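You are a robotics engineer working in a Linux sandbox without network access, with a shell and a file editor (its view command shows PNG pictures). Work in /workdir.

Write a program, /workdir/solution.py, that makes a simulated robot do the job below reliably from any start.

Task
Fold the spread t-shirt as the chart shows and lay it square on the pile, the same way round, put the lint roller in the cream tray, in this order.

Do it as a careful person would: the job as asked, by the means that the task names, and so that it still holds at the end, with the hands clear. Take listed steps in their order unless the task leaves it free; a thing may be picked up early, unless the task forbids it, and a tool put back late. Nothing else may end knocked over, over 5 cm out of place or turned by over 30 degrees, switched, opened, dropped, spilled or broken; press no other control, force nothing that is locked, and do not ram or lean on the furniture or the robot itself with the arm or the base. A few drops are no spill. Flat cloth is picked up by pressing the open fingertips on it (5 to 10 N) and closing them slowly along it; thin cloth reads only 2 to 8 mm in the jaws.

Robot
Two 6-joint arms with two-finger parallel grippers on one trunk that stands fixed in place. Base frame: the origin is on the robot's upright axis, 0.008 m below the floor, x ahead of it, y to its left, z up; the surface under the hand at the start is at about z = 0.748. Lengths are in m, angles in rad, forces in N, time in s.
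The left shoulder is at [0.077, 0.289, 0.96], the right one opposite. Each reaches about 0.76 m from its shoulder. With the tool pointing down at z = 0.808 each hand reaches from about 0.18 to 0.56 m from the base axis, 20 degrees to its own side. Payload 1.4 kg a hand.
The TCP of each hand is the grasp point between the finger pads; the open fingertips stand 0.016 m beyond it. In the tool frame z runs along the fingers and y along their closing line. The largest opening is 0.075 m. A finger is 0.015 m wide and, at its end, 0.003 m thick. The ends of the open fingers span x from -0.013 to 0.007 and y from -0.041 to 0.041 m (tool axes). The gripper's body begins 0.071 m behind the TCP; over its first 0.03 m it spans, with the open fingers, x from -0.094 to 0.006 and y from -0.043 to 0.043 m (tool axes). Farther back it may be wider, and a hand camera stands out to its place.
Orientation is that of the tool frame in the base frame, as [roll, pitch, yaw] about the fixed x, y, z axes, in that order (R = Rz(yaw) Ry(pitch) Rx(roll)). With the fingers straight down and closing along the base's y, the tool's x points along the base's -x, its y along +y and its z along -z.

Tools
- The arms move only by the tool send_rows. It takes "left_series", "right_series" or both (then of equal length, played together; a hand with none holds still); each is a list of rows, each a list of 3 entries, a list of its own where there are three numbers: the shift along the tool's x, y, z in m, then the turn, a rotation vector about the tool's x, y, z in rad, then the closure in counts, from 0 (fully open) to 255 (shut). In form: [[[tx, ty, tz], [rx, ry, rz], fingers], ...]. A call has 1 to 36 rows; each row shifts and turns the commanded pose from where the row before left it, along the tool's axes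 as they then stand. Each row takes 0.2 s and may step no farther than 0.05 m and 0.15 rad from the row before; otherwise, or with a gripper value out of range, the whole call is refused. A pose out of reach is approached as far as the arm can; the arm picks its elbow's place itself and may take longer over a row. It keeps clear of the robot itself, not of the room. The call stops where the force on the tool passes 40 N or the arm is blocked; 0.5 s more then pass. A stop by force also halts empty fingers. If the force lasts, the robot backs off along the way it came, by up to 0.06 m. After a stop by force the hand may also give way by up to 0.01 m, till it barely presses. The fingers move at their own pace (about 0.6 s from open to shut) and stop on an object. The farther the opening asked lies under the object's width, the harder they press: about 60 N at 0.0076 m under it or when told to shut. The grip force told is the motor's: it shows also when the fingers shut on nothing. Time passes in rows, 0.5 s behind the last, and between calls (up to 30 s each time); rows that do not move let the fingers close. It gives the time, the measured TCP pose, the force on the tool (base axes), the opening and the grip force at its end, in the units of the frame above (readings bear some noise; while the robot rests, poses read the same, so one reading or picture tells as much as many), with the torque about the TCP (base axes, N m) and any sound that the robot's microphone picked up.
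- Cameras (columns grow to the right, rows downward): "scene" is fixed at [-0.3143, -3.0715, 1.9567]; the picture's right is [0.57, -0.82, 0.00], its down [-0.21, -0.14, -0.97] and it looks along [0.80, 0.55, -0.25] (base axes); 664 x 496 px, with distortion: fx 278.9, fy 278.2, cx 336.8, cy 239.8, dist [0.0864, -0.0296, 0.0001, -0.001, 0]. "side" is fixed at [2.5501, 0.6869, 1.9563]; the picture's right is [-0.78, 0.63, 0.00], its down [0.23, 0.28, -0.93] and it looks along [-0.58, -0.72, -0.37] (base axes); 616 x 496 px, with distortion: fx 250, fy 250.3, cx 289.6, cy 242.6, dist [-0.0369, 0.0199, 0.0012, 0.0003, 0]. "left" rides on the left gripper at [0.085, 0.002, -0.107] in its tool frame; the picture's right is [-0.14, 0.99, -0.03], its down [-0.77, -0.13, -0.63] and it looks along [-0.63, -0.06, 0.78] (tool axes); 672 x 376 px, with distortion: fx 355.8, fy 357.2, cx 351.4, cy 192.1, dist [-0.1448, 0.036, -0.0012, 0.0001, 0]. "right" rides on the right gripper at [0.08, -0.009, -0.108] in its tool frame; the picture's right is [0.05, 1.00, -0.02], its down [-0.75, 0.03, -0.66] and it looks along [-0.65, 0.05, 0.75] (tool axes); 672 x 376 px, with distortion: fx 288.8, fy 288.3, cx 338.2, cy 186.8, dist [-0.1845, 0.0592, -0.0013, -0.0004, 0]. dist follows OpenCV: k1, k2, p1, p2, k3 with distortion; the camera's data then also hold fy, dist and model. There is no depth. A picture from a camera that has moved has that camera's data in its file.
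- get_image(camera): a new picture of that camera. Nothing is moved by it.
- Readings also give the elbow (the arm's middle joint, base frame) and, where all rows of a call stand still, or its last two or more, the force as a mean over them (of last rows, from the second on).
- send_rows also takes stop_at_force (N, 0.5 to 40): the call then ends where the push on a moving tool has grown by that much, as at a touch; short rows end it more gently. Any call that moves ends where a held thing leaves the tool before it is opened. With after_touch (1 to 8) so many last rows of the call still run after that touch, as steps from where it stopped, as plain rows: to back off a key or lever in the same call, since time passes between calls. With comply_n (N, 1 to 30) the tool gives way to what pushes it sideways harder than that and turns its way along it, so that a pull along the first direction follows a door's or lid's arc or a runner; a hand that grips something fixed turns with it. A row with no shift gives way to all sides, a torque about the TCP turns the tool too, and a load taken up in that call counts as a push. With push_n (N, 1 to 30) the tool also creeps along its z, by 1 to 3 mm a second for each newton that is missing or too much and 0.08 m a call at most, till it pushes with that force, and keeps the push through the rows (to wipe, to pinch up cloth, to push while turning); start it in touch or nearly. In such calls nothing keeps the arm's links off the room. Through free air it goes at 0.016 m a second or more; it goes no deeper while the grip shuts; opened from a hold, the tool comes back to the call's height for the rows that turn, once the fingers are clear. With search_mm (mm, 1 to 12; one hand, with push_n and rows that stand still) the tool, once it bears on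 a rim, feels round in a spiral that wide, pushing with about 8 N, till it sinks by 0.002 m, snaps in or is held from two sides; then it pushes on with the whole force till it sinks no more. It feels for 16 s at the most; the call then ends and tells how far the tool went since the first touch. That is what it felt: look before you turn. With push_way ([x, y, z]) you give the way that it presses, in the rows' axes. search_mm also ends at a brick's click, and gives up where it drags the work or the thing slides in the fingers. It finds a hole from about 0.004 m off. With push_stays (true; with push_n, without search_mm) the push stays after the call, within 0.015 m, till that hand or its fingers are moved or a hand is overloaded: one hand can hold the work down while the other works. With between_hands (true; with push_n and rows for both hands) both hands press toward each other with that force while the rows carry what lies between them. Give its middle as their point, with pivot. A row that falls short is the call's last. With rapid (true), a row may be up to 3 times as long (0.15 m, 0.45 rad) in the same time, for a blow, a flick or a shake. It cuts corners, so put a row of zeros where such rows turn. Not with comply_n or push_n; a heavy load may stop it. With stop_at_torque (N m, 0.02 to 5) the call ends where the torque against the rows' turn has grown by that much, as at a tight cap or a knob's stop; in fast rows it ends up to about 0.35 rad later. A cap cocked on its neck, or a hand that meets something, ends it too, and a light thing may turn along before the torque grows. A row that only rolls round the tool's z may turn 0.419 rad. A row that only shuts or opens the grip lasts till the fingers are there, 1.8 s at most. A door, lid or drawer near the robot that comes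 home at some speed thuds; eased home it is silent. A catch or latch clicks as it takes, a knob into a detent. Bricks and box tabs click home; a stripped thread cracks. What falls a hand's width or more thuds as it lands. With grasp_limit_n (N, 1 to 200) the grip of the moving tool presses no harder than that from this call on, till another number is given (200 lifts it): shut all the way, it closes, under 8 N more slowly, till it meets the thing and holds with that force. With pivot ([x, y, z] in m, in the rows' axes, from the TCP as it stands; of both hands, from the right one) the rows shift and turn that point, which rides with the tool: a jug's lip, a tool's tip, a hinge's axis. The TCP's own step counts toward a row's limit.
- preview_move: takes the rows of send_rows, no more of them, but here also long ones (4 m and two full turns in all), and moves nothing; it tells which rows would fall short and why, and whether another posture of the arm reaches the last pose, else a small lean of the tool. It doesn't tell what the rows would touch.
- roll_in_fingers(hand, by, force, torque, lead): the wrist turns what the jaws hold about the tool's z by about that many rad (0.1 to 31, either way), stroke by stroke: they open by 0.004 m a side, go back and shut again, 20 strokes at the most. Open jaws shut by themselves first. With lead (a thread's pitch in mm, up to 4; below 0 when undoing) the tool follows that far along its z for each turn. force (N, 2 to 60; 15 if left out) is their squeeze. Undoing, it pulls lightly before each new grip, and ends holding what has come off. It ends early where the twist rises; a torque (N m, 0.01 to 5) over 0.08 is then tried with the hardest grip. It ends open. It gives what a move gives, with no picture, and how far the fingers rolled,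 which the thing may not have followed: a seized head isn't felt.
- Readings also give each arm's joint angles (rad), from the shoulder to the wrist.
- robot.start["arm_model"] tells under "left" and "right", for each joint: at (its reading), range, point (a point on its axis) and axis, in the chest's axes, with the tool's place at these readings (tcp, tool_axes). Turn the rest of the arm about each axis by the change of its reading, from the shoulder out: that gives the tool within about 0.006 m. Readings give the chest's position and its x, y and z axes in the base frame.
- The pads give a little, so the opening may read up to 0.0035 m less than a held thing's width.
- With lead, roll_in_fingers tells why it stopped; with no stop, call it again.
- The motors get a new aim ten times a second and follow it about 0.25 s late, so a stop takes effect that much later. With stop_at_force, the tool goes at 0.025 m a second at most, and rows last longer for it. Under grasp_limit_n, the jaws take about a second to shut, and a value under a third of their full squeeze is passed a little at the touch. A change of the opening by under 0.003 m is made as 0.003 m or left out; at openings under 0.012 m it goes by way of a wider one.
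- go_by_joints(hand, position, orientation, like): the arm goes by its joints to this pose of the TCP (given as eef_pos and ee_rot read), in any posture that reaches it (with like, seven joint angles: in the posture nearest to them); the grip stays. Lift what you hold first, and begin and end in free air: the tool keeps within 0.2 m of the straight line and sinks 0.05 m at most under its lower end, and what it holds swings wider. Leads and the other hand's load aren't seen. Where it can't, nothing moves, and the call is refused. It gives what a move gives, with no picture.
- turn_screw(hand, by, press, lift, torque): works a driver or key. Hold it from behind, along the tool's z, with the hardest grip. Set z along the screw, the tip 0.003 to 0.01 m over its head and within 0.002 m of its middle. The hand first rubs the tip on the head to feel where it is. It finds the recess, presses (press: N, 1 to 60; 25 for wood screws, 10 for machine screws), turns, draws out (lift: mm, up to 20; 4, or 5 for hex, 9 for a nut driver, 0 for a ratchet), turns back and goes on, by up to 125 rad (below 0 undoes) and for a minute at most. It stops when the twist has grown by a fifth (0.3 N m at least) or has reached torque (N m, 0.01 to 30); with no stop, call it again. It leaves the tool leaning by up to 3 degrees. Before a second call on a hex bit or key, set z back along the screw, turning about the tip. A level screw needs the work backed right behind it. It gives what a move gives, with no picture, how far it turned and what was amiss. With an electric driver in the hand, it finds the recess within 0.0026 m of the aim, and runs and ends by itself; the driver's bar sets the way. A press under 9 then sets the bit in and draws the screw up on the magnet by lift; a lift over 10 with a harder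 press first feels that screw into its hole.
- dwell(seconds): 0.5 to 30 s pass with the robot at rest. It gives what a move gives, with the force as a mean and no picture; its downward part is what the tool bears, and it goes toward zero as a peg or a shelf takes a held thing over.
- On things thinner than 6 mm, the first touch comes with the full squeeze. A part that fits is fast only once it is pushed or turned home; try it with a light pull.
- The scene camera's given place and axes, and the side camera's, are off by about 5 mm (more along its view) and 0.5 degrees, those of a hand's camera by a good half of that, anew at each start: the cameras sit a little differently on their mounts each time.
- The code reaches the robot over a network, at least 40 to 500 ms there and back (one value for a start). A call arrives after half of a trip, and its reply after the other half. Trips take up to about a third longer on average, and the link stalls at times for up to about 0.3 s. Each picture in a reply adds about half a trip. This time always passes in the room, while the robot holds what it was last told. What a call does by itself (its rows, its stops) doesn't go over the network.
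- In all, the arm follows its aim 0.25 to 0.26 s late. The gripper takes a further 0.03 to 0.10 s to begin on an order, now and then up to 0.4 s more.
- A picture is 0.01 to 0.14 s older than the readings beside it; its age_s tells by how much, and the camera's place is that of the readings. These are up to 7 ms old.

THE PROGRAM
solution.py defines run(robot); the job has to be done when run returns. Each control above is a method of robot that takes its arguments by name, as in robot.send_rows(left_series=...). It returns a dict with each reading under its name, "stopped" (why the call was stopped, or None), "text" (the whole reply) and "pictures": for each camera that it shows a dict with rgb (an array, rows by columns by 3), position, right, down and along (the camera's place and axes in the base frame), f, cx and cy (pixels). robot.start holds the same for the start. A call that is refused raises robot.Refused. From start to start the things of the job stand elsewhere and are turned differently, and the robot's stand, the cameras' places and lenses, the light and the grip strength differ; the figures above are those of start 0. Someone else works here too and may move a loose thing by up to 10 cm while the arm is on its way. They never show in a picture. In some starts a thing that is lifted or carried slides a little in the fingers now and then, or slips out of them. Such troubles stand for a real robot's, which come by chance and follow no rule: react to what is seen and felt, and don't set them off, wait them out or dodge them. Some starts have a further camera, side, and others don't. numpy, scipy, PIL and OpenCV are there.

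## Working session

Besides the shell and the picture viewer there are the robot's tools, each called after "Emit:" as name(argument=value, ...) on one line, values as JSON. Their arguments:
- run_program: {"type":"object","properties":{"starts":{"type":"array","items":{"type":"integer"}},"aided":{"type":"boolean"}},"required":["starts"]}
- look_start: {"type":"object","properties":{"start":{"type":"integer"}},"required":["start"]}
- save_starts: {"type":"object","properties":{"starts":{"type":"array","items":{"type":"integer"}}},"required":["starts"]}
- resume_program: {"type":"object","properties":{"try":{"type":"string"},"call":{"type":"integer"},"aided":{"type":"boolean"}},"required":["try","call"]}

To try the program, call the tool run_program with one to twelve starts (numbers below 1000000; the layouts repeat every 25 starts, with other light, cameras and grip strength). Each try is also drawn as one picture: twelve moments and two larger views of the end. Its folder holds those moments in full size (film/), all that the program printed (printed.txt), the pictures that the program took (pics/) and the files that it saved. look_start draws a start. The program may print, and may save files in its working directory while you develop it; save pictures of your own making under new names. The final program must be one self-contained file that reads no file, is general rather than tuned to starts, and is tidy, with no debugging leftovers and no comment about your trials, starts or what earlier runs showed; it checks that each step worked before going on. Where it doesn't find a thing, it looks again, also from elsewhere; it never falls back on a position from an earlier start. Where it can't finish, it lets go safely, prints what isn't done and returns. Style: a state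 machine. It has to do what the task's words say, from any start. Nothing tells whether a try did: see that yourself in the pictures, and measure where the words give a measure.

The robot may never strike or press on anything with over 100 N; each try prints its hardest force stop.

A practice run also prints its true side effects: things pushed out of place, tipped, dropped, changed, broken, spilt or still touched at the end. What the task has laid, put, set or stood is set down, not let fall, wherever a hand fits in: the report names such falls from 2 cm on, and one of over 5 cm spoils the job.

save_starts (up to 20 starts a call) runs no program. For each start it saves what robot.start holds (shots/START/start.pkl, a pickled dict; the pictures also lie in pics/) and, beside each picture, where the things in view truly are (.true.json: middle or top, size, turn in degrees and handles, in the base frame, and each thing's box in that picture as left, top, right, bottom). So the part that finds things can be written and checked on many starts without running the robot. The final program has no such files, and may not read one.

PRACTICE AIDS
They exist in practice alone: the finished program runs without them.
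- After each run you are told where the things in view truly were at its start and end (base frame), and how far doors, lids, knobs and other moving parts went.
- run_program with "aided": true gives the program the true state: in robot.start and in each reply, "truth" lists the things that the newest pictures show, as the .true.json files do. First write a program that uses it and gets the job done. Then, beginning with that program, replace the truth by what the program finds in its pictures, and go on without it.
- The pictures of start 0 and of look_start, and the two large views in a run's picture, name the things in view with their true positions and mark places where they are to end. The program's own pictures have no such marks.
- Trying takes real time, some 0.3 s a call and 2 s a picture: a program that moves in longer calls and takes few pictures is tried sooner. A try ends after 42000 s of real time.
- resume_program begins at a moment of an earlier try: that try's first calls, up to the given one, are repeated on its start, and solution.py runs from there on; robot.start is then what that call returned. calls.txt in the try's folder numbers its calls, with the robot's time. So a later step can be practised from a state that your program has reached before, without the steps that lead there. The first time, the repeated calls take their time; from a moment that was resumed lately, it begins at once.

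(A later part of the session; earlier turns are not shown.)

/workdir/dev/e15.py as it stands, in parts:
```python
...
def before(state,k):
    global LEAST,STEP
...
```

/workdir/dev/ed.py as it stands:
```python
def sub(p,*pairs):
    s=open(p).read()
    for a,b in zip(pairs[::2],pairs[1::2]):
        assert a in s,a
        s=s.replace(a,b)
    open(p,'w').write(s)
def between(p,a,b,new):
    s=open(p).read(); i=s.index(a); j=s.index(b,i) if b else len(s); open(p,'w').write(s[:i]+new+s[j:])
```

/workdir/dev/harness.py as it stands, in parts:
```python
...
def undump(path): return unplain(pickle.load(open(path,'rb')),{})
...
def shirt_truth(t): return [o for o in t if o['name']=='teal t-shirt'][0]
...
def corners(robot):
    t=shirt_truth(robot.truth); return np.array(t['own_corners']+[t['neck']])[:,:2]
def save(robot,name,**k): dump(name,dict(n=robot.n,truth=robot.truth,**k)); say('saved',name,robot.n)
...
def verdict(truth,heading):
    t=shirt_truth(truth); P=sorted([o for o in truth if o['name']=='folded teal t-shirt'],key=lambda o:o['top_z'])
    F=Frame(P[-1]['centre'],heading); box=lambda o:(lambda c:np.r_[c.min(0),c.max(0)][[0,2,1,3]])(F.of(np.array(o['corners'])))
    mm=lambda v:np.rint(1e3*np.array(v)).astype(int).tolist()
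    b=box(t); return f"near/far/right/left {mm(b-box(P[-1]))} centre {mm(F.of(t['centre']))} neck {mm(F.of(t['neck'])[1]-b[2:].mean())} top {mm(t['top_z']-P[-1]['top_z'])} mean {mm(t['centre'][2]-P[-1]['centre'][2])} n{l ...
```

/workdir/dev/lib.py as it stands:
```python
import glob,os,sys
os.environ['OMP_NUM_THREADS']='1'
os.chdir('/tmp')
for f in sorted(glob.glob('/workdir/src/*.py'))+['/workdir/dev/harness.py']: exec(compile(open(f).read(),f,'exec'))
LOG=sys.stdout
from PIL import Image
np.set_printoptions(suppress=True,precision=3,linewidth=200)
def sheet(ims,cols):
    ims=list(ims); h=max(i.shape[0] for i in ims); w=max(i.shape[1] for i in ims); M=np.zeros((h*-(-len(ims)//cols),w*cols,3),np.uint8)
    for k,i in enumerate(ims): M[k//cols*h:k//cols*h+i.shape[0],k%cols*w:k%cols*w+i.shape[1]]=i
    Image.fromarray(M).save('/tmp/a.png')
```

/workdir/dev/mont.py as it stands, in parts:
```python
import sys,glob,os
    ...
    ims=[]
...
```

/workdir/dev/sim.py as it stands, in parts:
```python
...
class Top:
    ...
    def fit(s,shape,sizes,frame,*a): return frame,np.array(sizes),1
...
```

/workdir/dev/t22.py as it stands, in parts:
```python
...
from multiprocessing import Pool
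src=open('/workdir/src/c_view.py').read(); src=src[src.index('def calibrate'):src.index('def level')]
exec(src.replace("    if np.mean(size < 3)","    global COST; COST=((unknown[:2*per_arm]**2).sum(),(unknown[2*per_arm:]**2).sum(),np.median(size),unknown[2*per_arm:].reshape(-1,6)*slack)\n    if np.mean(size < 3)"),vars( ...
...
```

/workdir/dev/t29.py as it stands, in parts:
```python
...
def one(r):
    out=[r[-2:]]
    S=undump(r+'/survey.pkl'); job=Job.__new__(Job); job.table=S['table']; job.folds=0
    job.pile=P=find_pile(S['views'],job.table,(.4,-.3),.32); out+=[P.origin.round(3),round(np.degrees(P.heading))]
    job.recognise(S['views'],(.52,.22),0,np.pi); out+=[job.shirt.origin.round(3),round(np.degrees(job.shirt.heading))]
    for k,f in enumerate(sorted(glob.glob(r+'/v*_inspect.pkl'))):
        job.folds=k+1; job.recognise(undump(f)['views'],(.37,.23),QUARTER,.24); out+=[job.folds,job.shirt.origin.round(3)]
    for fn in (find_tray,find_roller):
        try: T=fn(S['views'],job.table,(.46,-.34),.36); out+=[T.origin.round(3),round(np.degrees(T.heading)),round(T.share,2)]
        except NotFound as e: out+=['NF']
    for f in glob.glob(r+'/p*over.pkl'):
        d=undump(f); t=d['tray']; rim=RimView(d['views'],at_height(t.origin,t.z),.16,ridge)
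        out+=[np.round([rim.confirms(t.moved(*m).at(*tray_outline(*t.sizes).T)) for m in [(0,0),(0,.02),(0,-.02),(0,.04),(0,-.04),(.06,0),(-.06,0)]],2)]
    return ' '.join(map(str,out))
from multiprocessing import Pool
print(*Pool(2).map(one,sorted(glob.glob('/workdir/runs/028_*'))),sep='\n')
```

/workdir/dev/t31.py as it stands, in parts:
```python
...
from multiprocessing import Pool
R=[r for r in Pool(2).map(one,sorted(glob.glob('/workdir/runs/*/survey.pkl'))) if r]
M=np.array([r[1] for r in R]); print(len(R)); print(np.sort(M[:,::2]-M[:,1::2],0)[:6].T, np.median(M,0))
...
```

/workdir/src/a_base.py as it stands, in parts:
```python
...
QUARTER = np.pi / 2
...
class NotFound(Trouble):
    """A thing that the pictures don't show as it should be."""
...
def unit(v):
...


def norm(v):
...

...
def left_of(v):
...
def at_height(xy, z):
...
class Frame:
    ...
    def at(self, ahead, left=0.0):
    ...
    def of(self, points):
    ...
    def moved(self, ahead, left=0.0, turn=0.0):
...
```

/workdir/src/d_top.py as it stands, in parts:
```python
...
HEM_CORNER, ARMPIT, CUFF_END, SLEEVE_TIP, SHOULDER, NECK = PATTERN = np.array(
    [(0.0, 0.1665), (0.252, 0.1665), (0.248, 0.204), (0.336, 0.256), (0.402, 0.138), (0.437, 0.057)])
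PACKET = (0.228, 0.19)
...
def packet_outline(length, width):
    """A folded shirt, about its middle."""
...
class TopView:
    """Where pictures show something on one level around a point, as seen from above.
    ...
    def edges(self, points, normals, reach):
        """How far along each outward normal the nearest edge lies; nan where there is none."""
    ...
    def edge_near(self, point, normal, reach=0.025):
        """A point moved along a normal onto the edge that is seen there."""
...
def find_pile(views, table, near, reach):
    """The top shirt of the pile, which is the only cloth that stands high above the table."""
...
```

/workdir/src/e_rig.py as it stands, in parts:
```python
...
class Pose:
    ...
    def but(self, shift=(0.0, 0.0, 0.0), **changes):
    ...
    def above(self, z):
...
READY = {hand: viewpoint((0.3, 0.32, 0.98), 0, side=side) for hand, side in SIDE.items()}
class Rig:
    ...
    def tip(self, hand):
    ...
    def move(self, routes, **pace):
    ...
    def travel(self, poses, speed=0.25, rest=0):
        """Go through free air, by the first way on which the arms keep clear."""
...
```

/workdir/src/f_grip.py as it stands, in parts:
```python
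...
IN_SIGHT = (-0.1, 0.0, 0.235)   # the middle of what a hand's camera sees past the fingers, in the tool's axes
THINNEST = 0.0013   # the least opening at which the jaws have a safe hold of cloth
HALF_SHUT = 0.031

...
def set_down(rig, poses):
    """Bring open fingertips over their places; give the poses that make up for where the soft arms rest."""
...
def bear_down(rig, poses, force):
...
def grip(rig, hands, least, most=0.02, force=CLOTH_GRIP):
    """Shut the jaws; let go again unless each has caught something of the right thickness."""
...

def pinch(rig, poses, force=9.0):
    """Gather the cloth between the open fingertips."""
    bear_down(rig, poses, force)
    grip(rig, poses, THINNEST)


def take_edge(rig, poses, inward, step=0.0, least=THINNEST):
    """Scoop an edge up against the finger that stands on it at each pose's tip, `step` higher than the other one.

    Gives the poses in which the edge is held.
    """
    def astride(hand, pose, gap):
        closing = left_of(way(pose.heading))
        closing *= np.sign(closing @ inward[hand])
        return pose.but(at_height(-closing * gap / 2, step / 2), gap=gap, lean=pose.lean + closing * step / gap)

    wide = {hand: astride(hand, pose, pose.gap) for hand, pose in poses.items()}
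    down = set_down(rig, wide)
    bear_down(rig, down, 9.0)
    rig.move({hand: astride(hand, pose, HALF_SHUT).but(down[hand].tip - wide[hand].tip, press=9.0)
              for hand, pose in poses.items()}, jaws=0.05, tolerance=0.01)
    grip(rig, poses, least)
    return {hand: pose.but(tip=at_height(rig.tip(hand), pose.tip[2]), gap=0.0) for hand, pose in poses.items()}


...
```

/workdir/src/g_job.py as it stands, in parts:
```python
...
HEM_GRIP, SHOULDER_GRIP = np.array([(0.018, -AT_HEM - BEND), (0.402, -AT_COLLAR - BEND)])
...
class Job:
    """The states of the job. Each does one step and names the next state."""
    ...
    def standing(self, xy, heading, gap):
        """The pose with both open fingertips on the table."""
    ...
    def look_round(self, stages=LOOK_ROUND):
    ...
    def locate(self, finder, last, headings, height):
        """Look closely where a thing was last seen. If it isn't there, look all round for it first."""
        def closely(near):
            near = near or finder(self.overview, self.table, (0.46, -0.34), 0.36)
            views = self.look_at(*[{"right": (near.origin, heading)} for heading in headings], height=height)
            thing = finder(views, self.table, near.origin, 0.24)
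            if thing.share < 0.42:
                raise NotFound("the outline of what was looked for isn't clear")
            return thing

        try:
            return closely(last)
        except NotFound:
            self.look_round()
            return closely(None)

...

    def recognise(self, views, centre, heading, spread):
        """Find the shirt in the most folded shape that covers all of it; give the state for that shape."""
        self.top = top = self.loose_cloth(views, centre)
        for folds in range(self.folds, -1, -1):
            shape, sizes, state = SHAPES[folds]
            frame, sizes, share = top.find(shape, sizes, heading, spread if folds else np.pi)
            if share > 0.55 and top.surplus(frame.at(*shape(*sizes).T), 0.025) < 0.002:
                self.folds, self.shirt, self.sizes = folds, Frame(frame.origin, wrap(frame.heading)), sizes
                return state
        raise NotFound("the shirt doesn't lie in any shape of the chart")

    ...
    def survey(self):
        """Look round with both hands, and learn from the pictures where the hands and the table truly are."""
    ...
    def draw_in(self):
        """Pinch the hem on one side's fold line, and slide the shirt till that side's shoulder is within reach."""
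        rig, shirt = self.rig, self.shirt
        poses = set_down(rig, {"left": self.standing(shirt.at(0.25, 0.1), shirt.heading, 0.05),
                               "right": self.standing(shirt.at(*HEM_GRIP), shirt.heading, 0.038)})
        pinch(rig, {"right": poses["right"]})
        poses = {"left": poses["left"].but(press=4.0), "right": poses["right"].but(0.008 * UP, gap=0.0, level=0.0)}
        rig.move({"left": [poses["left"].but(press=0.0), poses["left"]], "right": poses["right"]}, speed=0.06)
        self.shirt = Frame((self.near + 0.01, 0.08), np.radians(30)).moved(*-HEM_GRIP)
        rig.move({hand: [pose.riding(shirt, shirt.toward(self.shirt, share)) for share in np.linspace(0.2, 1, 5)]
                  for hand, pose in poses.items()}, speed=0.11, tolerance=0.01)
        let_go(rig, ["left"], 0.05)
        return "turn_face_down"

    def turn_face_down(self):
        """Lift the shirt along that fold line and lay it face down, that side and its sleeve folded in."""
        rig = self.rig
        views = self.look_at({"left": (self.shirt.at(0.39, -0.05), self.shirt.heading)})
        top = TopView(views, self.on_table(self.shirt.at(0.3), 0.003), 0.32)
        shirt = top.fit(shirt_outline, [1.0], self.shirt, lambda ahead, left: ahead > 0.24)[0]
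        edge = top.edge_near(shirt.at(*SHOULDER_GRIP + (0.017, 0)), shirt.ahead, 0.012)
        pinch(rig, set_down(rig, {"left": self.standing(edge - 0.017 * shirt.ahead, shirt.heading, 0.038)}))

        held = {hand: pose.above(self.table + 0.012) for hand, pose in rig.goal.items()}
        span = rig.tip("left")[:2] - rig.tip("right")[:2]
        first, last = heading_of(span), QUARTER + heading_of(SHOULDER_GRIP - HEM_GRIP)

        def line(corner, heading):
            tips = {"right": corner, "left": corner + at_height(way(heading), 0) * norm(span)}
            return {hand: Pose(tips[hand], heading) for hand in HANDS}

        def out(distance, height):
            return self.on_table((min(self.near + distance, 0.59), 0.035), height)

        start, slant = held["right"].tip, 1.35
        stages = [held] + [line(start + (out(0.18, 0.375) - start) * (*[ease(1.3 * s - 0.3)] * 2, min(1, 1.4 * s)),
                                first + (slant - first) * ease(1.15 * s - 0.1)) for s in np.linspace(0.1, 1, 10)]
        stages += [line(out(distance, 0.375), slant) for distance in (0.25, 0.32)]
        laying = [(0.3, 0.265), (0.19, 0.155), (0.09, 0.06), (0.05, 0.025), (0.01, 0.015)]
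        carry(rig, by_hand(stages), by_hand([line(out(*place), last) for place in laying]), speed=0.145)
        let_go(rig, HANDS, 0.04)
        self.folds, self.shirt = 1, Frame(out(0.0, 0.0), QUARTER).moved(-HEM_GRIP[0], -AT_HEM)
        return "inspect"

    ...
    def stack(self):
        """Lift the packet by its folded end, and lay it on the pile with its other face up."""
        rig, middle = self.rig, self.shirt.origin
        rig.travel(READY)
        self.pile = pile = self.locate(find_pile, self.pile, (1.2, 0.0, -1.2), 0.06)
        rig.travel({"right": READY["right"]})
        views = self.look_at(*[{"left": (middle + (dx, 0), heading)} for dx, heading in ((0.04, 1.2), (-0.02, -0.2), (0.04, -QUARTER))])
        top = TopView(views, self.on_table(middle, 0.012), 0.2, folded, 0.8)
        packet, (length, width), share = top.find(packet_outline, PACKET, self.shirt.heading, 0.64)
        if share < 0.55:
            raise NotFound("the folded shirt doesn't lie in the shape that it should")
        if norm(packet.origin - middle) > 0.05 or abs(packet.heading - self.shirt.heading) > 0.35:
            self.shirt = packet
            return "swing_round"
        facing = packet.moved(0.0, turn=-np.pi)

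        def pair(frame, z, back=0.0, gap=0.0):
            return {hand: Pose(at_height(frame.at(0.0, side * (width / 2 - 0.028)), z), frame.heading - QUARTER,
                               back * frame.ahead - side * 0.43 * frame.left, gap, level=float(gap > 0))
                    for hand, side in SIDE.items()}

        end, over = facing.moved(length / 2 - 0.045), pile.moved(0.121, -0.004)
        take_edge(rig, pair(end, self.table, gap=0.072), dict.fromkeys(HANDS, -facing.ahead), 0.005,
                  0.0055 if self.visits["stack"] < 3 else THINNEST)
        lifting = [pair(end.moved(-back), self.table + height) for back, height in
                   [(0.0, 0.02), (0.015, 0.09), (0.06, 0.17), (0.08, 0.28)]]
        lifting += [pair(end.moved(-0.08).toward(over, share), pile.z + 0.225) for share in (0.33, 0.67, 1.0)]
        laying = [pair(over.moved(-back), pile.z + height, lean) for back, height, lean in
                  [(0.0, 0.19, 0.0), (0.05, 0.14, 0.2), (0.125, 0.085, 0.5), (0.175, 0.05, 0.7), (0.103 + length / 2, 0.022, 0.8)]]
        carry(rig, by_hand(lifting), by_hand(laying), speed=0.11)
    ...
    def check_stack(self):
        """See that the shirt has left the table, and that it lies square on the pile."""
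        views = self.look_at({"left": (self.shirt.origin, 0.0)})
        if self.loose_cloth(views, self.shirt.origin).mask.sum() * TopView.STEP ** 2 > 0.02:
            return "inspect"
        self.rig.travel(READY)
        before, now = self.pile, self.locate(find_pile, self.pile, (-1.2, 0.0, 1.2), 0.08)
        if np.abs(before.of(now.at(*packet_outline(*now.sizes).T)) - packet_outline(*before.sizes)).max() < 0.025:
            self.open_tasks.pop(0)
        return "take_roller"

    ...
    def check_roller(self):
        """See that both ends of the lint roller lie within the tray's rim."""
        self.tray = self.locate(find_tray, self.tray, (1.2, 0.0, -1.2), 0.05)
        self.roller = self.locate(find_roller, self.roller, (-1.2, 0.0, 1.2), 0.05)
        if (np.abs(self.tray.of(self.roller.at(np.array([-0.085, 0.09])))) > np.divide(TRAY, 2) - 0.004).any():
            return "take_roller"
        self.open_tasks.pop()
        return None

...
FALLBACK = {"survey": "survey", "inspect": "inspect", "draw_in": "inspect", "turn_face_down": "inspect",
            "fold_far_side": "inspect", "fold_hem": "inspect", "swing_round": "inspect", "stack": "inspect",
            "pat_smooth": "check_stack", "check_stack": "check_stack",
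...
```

View /tmp/a.png

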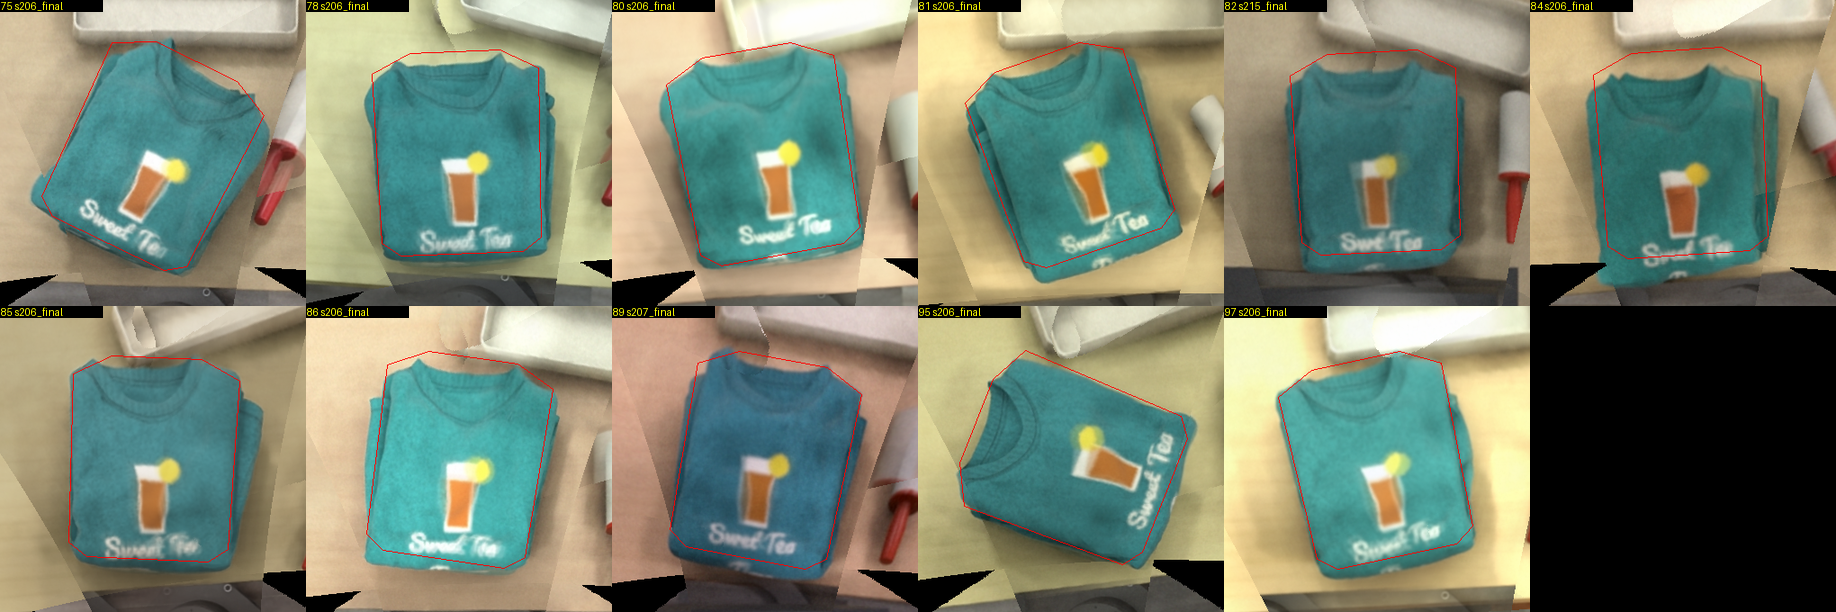

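```bash
cd /workdir && head -14 runs/033_start83/log.txt | cut -c1-120; grep -h -A3 '^stack' runs/033_start8[024]/log.txt; python3 dev/mont.py 6 0.8 $(for r in $(ls -dv runs/033_*); do ls -v $r/s*inspect-half.png | head -1; done)
```

```text
survey 0
 fit pack [0.334, -0.316] -1 [0.226, 0.187] 1.0
 fit shir [0.254, 0.123] 6 [1.003] 1.0
draw_in 36
 shut r2.3[0, 2, -1]
turn_face_down 49
 fit shir [0.2, 0.152] 27 [1.004] 1.02
 shut l3.2[-5, 1, -6]
inspect 66
 fit half [0.32, 0.017] 88 [0.056, 0.064] 0.75
 surplus 41
 fit shir [0.433, 0.408] 255 [0.88] 0.48
 fit half [0.331, 0.011] 89 [0.074, 0.06] 0.66
 surplus 22
stack 128
 fit pack [0.348, -0.243] 10 [0.231, 0.189] 1.0
 fit pack [0.376, 0.124] 184 [0.21, 0.194] 1.0
 shut l7.6[-2, 3, -1] r6.2[5, -7, -4]
--
stack 128
 fit pack [0.306, -0.295] 3 [0.223, 0.184] 0.99
 fit pack [0.379, 0.118] 191 [0.217, 0.185] 0.99
 shut l7.6[-4, 1, -1] r7.6[1, -2, -1]
--
stack 128
 fit pack [0.333, -0.16] 4 [0.227, 0.187] 1.0
 fit pack [0.38, 0.117] 193 [0.215, 0.185] 1.0
 shut l8.7[1, -3, 1] r6.6[1, 2, 1]
```

View /tmp/a.png

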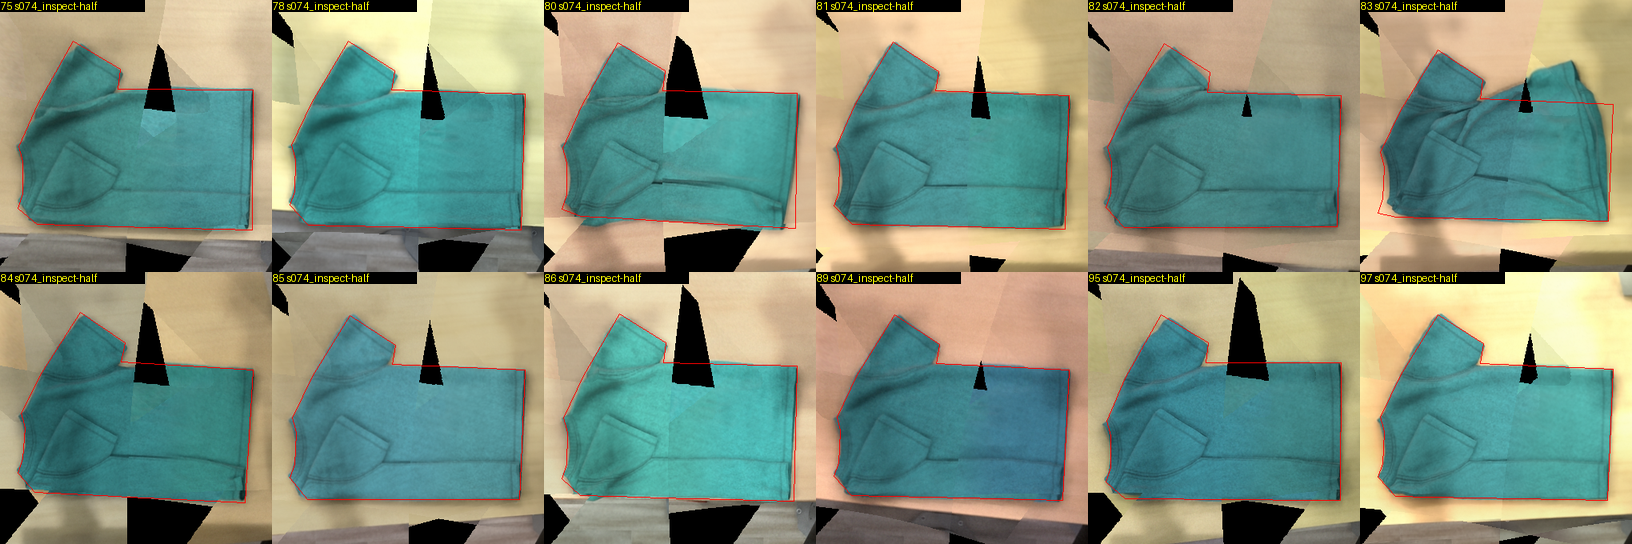

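```bash
cd /workdir && python3 - <<'E'
import glob,re,collections
D=collections.defaultdict(list)
for f in sorted(glob.glob('runs/0[23]*/log.txt')):
    if f[5:8]<'023': continue
    st=None
    for l in open(f):
        if re.match(r'[a-z_]+ \d+$',l): st=l.split()[0]
        if l.startswith(' shut'):
            for h,v in re.findall(r'([lr])([\d.]+)\[',l): D[st,h].append(float(v))
for k,v in D.items(): print(k,len(v),' '.join(f'{x:g}' for x in sorted(v)[:16]),'...',sorted(v)[len(v)//2],'...',sorted(v)[-3:])
E
python3 dev/mont.py 8 0.62 $(for k in stri pack; do for r in $(ls -dv runs/033_*); do ls -v $r/s*inspect-$k.png 2>/dev/null| head -1; done; done) $(for r in $(ls -dv runs/033_*); do ls -v $r/s*_stack-pack.png 2>/dev/null| grep -v check | tail -1; done | head -10)
```

```text
('turn_face_down', 'r') 12 2.8 2.9 3 3 3 3.2 3.2 3.2 3.2 3.4 3.4 3.5 ... 3.2 ... [3.4, 3.4, 3.5]
('turn_face_down', 'l') 36 2.6 2.7 2.7 2.7 2.8 2.9 2.9 2.9 2.9 2.9 2.9 3 3 3 3.1 3.1 ... 3.2 ... [3.4, 3.5, 3.6]
('fold_far_side', 'l') 35 1.9 2 2 2.2 2.2 2.2 2.2 2.3 2.5 2.5 2.6 2.6 2.6 2.6 2.9 3 ... 3.1 ... [4.0, 4.1, 4.3]
('fold_far_side', 'r') 34 1.5 1.7 2 2 2.2 2.2 2.2 2.2 2.2 2.3 2.3 2.3 2.3 2.4 2.4 2.4 ... 2.7 ... [3.8, 4.0, 4.0]
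('fold_hem', 'l') 35 1.9 2.2 2.3 2.3 2.3 2.3 2.4 2.4 2.5 2.5 2.5 2.5 2.5 2.6 2.6 2.6 ... 2.7 ... [3.4, 4.3, 4.4]
('stack', 'l') 30 6.3 6.4 6.5 6.7 6.7 6.8 7 7 7.2 7.2 7.3 7.3 7.4 7.5 7.5 7.5 ... 7.5 ... [8.7, 8.8, 9.0]
('stack', 'r') 30 4.6 5.1 5.8 6.1 6.2 6.3 6.3 6.4 6.5 6.6 6.6 6.7 6.8 6.8 7 7.1 ... 7.1 ... [7.8, 8.4, 8.4]
('carry', 'l') 6 4.1 4.9 6.6 7 7.4 7.7 ... 7.0 ... [7.0, 7.4, 7.7]
('carry', 'r') 6 4.6 5.3 5.5 5.8 6.2 6.3 ... 5.8 ... [5.8, 6.2, 6.3]
('take_roller', 'r') 39 0 0 16.6 17.5 17.6 17.7 17.8 17.9 17.9 17.9 18 18 18 18 18 18.1 ... 18.3 ... [37.4, 37.4, 37.8]
('draw_in', 'r') 24 2.3 2.9 2.9 3 3 3.1 3.1 3.1 3.2 3.2 3.2 3.2 3.2 3.2 3.2 3.2 ... 3.2 ... [3.5, 4.2, 4.3]
```

View /tmp/a.png

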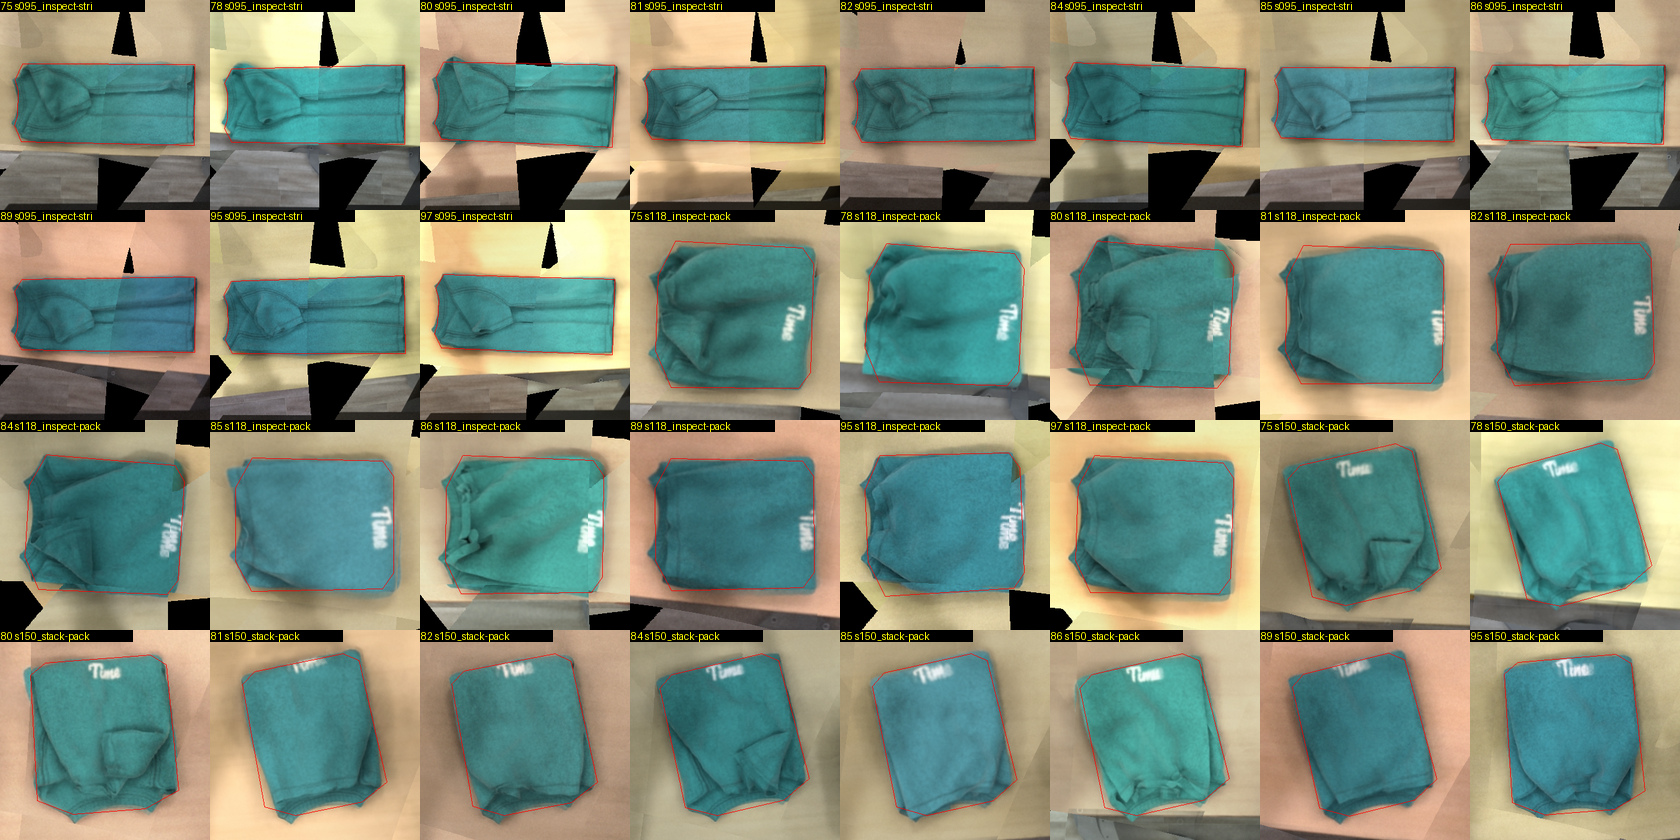

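```bash
cd /workdir/dev && cat > t32.py <<'E'
from lib import *
def one(r):
    out=[r[-11:]]
    try:
        d=undump(sorted(glob.glob(r+'/v???_stack.pkl'))[0]); V=d['views']; T=sorted([o for o in d['truth'] if o['name']=='folded teal t-shirt'],key=lambda o:o['top_z'])[-1]
    except IndexError: return ''
    P=find_pile(V,d['table'],T['centre'],.24)
    C=[]
    for v in V:
        t=TopView([v],at_height(P.origin,T['top_z']),.11,motif); C.append(t.grid[t.mask].mean(0))
    C=np.array(C); mm=lambda x:np.rint(1e3*np.array(x)).astype(int).tolist()
    S=undump(r+'/survey.pkl'); tz=shirt_truth(S['truth'])['own_corners'][0][2]
    out+=['spread',mm(np.abs(C-C.mean(0)).max()),'pile',mm(P.origin-T['centre'][:2]),'z',mm(P.z-T['top_z']),'table',mm(d['table']-tz)]
    job=Job.__new__(Job); job.table=d['table']; job.pile=P; F=sorted(glob.glob(r+'/v*_inspect.pkl'))
    job.folds=1; dd=undump(F[0]); job.recognise(dd['views'],(.37,.23),QUARTER,.24); sh=job.shirt; top=job.top
    cuff = [sh.at(*c * (1, -1)) for c in (SLEEVE_TIP, CUFF_END)]; inw=left_of(unit(cuff[0]-cuff[1])); e=cuff[0]+.02*unit(cuff[1]-cuff[0])
    out+=['half',mm(job.sizes),'cuff',mm((top.edge_near(e,-inw)-e)@inw)]
    job.folds=2; dd=undump(F[1]); job.recognise(dd['views'],(.37,.23),QUARTER,.24); sh=job.shirt; a=np.array([.02,.1,.2,.26,.3,.34,.37,.39])
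    w=[.095+job.top.edges(sh.at(a,s*.095),np.tile(s*sh.left,(len(a),1)),.04) for s in (1,-1)]
    out+=['width',mm(np.nan_to_num(w[0]+w[1]))]
    t=shirt_truth(dd['truth']); out+=['tip',mm(sh.of(t['own_corners'][3])-sh.of(t['neck']))]
    return ' '.join(map(str,out)).replace(', ',',')
from multiprocessing import Pool
print(*Pool(2).map(one,sorted(glob.glob('/workdir/runs/028_*')+glob.glob('/workdir/runs/033_*'))),sep='\n')
E
python3 t32.py 2>&1 | grep -v '^$'
```

```text
028_start50 spread 7 pile [-7,1] z -17 table -4 half [40,109] cuff -9 width [145,177,0,190,193,189,190,187] tip [-113,57]
028_start51 spread 4 pile [-5,1] z -9 table -4 half [89,92] cuff -4 width [188,188,188,191,188,188,186,182] tip [-108,44]
028_start52 spread 4 pile [-7,-1] z -11 table -3 half [83,88] cuff -4 width [178,179,171,174,172,175,181,171] tip [-80,64]
028_start54 spread 3 pile [-4,0] z -11 table -2 half [87,90] cuff -4 width [184,183,178,177,177,176,179,176] tip [-91,43]
028_start55 spread 5 pile [-8,2] z -11 table 2 half [91,85] cuff -4 width [200,201,197,191,187,185,184,171] tip [-105,35]
028_start57 spread 5 pile [-10,1] z -4 table -3 half [83,94] cuff -1 width [182,180,171,182,181,182,182,182] tip [-81,57]
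028_start58 spread 14 pile [-3,0] z -13 table 4 half [82,82] cuff -1 width [189,185,180,178,179,172,177,171] tip [-78,34]
028_start64 spread 5 pile [-3,1] z -14 table -1 half [88,90] cuff -3 width [191,190,185,180,179,176,180,182] tip [-75,36]
028_start66 spread 5 pile [-3,1] z -14 table -2 half [84,99] cuff -2 width [187,195,192,192,194,196,196,195] tip [-88,24]
028_start70 spread 4 pile [-6,-5] z -10 table -1 half [86,90] cuff -3 width [185,185,177,172,173,173,172,163] tip [-71,37]
028_start71 spread 6 pile [-4,2] z -15 table -2 half [86,96] cuff -3 width [186,191,186,184,186,184,187,188] tip [-92,54]
028_start73 spread 1 pile [-5,3] z -6 table -1 half [82,93] cuff -5 width [173,183,183,189,188,189,191,187] tip [-106,52]
033_start75 spread 5 pile [-5,1] z -13 table -4 half [96,86] cuff -3 width [185,195,192,188,188,187,189,189] tip [-88,37]
033_start78 spread 3 pile [-9,-2] z -8 table -4 half [89,94] cuff -3 width [189,187,184,182,181,178,186,190] tip [-75,52]
033_start80 spread 6 pile [-9,2] z -17 table 4 half [88,69] cuff 0 width [195,194,0,183,185,191,201,199] tip [-75,14]
033_start81 spread 4 pile [-7,0] z -10 table -1 half [86,90] cuff -3 width [181,183,175,174,172,171,169,165] tip [-65,19]
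033_start82 spread 2 pile [-9,0] z -7 table -2 half [81,95] cuff -2 width [173,183,179,179,178,180,182,180] tip [-99,53]
033_start84 spread 6 pile [-3,-2] z -16 table 1 half [88,92] cuff -2 width [185,187,192,183,185,185,179,182] tip [-83,52]
033_start85 spread 3 pile [-3,-1] z -10 table -1 half [79,97] cuff -5 width [177,179,176,173,171,171,174,172] tip [-91,78]
033_start86 spread 4 pile [-6,0] z -14 table -5 half [89,88] cuff 0 width [188,185,185,178,180,180,184,181] tip [-80,21]
033_start89 spread 4 pile [-4,0] z -13 table 0 half [82,92] cuff -3 width [179,177,174,174,173,174,175,170] tip [-93,78]
033_start95 spread 3 pile [-5,-4] z -10 table -1 half [90,88] cuff -3 width [185,184,184,180,179,177,179,173] tip [-100,44]
033_start97 spread 4 pile [-6,-1] z -11 table -3 half [83,92] cuff -4 width [182,182,180,179,177,178,179,175] tip [-87,61]
```

```bash
cd /workdir/dev && python3 - <<'E'
from ed import *
S='/workdir/src/'; G=S+'g_job.py'
between(S+'f_grip.py','def pinch(','def take_edge','''def pinch(rig, hand, pose):
    """Gather both layers of the flat shirt between the open fingertips, opening them wider if that fails."""
    for gap in (pose.gap, pose.gap + 0.008):
        with suppress(Missed):
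            bear_down(rig, set_down(rig, {hand: pose.but(gap=gap)}), 10.0)
            return grip(rig, [hand], BOTH_LAYERS)
    bear_down(rig, set_down(rig, {hand: pose.but(gap=pose.gap + 0.016)}), 10.0)
    return grip(rig, [hand], THINNEST)


''')
sub(S+'f_grip.py',"HALF_SHUT = 0.031","BOTH_LAYERS = 0.00255   # the least opening on a pleat of the shirt's front and back\nHALF_SHUT = 0.031","THINNEST = 0.0013   #","THINNEST = 0.0013       #")
between(G,'''        poses = set_down(rig, {"left": self.standing(shirt.at(0.25''','''        rig.move({"left": [poses["left"]''','''        pinch(rig, "right", self.standing(shirt.at(*HEM_GRIP), shirt.heading, 0.04))
        steadying = set_down(rig, {"left": self.standing(shirt.at(0.25, 0.1), shirt.heading, 0.05)})["left"]
        poses = {"left": steadying.but(press=4.0), "right": rig.goal["right"].above(self.table + 0.008)}
''')
sub(G,'''        rig, shirt = self.rig, self.shirt
        pinch(rig, "right"''','''        rig, shirt = self.rig, self.shirt
        rig.travel({"left": READY["left"]})
        pinch(rig, "right"''',
'''        shirt = top.fit(shirt_outline, [1.0], self.shirt, lambda ahead, left: ahead > 0.24)[0]
''','''        shirt, _, share = top.fit(shirt_outline, [1.0], self.shirt, lambda ahead, left: ahead > 0.24)
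        if share < 0.7 or norm(shirt.of(rig.tip("right")) - HEM_GRIP) > 0.04 or rig.arms["right"].opening < THINNEST:
            raise NotFound("the shirt hasn't followed the hands")
''',
'''        pinch(rig, set_down(rig, {"left": self.standing(edge - 0.017 * shirt.ahead, shirt.heading, 0.038)}))''',
'''        pinch(rig, "left", self.standing(edge - 0.017 * shirt.ahead, shirt.heading, 0.04))''',
"pile.moved(0.121, -0.004)","pile.moved(0.126, -0.003)",
'''        if share < 0.55:
            raise NotFound("the folded shirt doesn't lie in the shape that it should")
''','''        if share < 0.55 or abs(length - PACKET[0]) > 0.05:
            return "inspect"
''','"stack": "inspect",','"stack": "stack",',
'''        except NotFound:
            return self.recognise(self.look_round(), (0.48, 0.22), self.shirt.heading, 0.8)''',
'''        except (NotFound, Unreachable):
            return self.recognise(self.look_round(), (0.48, 0.22), self.shirt.heading, 0.8, 0.008)''',
"def recognise(self, views, centre, heading, spread):","def recognise(self, views, centre, heading, spread, uncovered=0.002):",
"0.025) < 0.002:","0.025) < uncovered:",
'"""Find the shirt in the most folded shape that covers all of it; give the state for that shape."""','"""Find the shirt in the most folded shape that covers all but a small area; give the state for that shape."""',
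'''        if np.abs(before.of(now.at(*packet_outline(*now.sizes).T)) - packet_outline(*before.sizes)).max() < 0.025:
''','''        off = np.abs(before.of(now.at(*packet_outline(*now.sizes).T)) - packet_outline(*before.sizes)).max()
        print(f"The shirt lies on the pile, within {1000 * off:.0f} mm of its edges.")
        if off < 0.025:
''','''        self.open_tasks.pop()
''','''        print("The lint roller lies in the tray.")
        self.open_tasks.pop()
''')
E
python3 sim.py | cut -c1-200; sed -n '/def draw_in/,/return "turn_face_down"/p' ../src/g_job.py
```

```text
The shirt lies on the pile, within 0 mm of its edges.
The lint roller lies in the tray.
The shirt lies on the pile, within 0 mm of its edges.
The lint roller lies in the tray.
The shirt lies on the pile, within 0 mm of its edges.
The lint roller lies in the tray.
The shirt lies on the pile, within 0 mm of its edges.
The lint roller lies in the tray.
The shirt lies on the pile, within 0 mm of its edges.
The lint roller lies in the tray.
The shirt lies on the pile, within 0 mm of its edges.
The lint roller lies in the tray.
The shirt lies on the pile, within 0 mm of its edges.
The lint roller lies in the tray.
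The shirt lies on the pile, within 0 mm of its edges.
The lint roller lies in the tray.
The shirt lies on the pile, within 0 mm of its edges.
The lint roller lies in the tray.
The shirt lies on the pile, within 0 mm of its edges.
The lint roller lies in the tray.
The shirt lies on the pile, within 0 mm of its edges.
The lint roller lies in the tray.
The shirt lies on the pile, within 0 mm of its edges.
The lint roller lies in the tray.
The shirt lies on the pile, within 0 mm of its edges.
The lint roller lies in the tray.
The shirt lies on the pile, within 0 mm of its edges.
The lint roller lies in the tray.
The shirt lies on the pile, within 0 mm of its edges.
The lint roller lies in the tray.
The shirt lies on the pile, within 0 mm of its edges.
The lint roller lies in the tray.
The shirt lies on the pile, within 0 mm of its edges.
The lint roller lies in the tray.
The shirt lies on the pile, within 0 mm of its edges.
The lint roller lies in the tray.
The shirt lies on the pile, within 0 mm of its edges.
The lint roller lies in the tray.
The shirt lies on the pile, within 0 mm of its edges.
The lint roller lies in the tray.
The shirt lies on the pile, within 0 mm of its edges.
The lint roller lies in the tray.
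The shirt lies on the pile, within 0 mm of its edges.
The lint roller lies in the tray.
The shirt lies on the pile, within 0 mm of its edges.
The lint roller lies in the tray.
The shirt lies on the pile, within 0 mm of its edges.
The lint roller lies in the tray.
The shirt lies on the pile, within 0 mm of its edges.
The lint roller lies in the tray.
3
bad
0 near 0.265 pile [ 0.39 -0.24] -27 t 257 jump 0.44 clear -0.012 cpu 4 ok
0 near 0.265 pile [ 0.39 -0.24] -27 t 257 jump 0.44 clear -0.012 cpu 4 ok
7 near 0.265 pile [ 0.32 -0.3 ] 4 t 256 jump 0.44 clear -0.003 cpu 4 ok
16 near 0.278 pile [ 0.44 -0.2 ] 12 t 255 jump 0.45 clear -0.005 cpu 4 ok
    def draw_in(self):
        """Pinch the hem on one side's fold line, and slide the shirt till that side's shoulder is within reach."""
        rig, shirt = self.rig, self.shirt
        rig.travel({"left": READY["left"]})
        pinch(rig, "right", self.standing(shirt.at(*HEM_GRIP), shirt.heading, 0.04))
        steadying = set_down(rig, {"left": self.standing(shirt.at(0.25, 0.1), shirt.heading, 0.05)})["left"]
        poses = {"left": steadying.but(press=4.0), "right": rig.goal["right"].above(self.table + 0.008)}
        rig.move({"left": [poses["left"].but(press=0.0), poses["left"]], "right": poses["right"]}, speed=0.06)
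        self.shirt = Frame((self.near + 0.01, 0.08), np.radians(30)).moved(*-HEM_GRIP)
        rig.move({hand: [pose.riding(shirt, shirt.toward(self.shirt, share)) for share in np.linspace(0.2, 1, 5)]
                  for hand, pose in poses.items()}, speed=0.11, tolerance=0.01)
        let_go(rig, ["left"], 0.05)
        return "turn_face_down"
```

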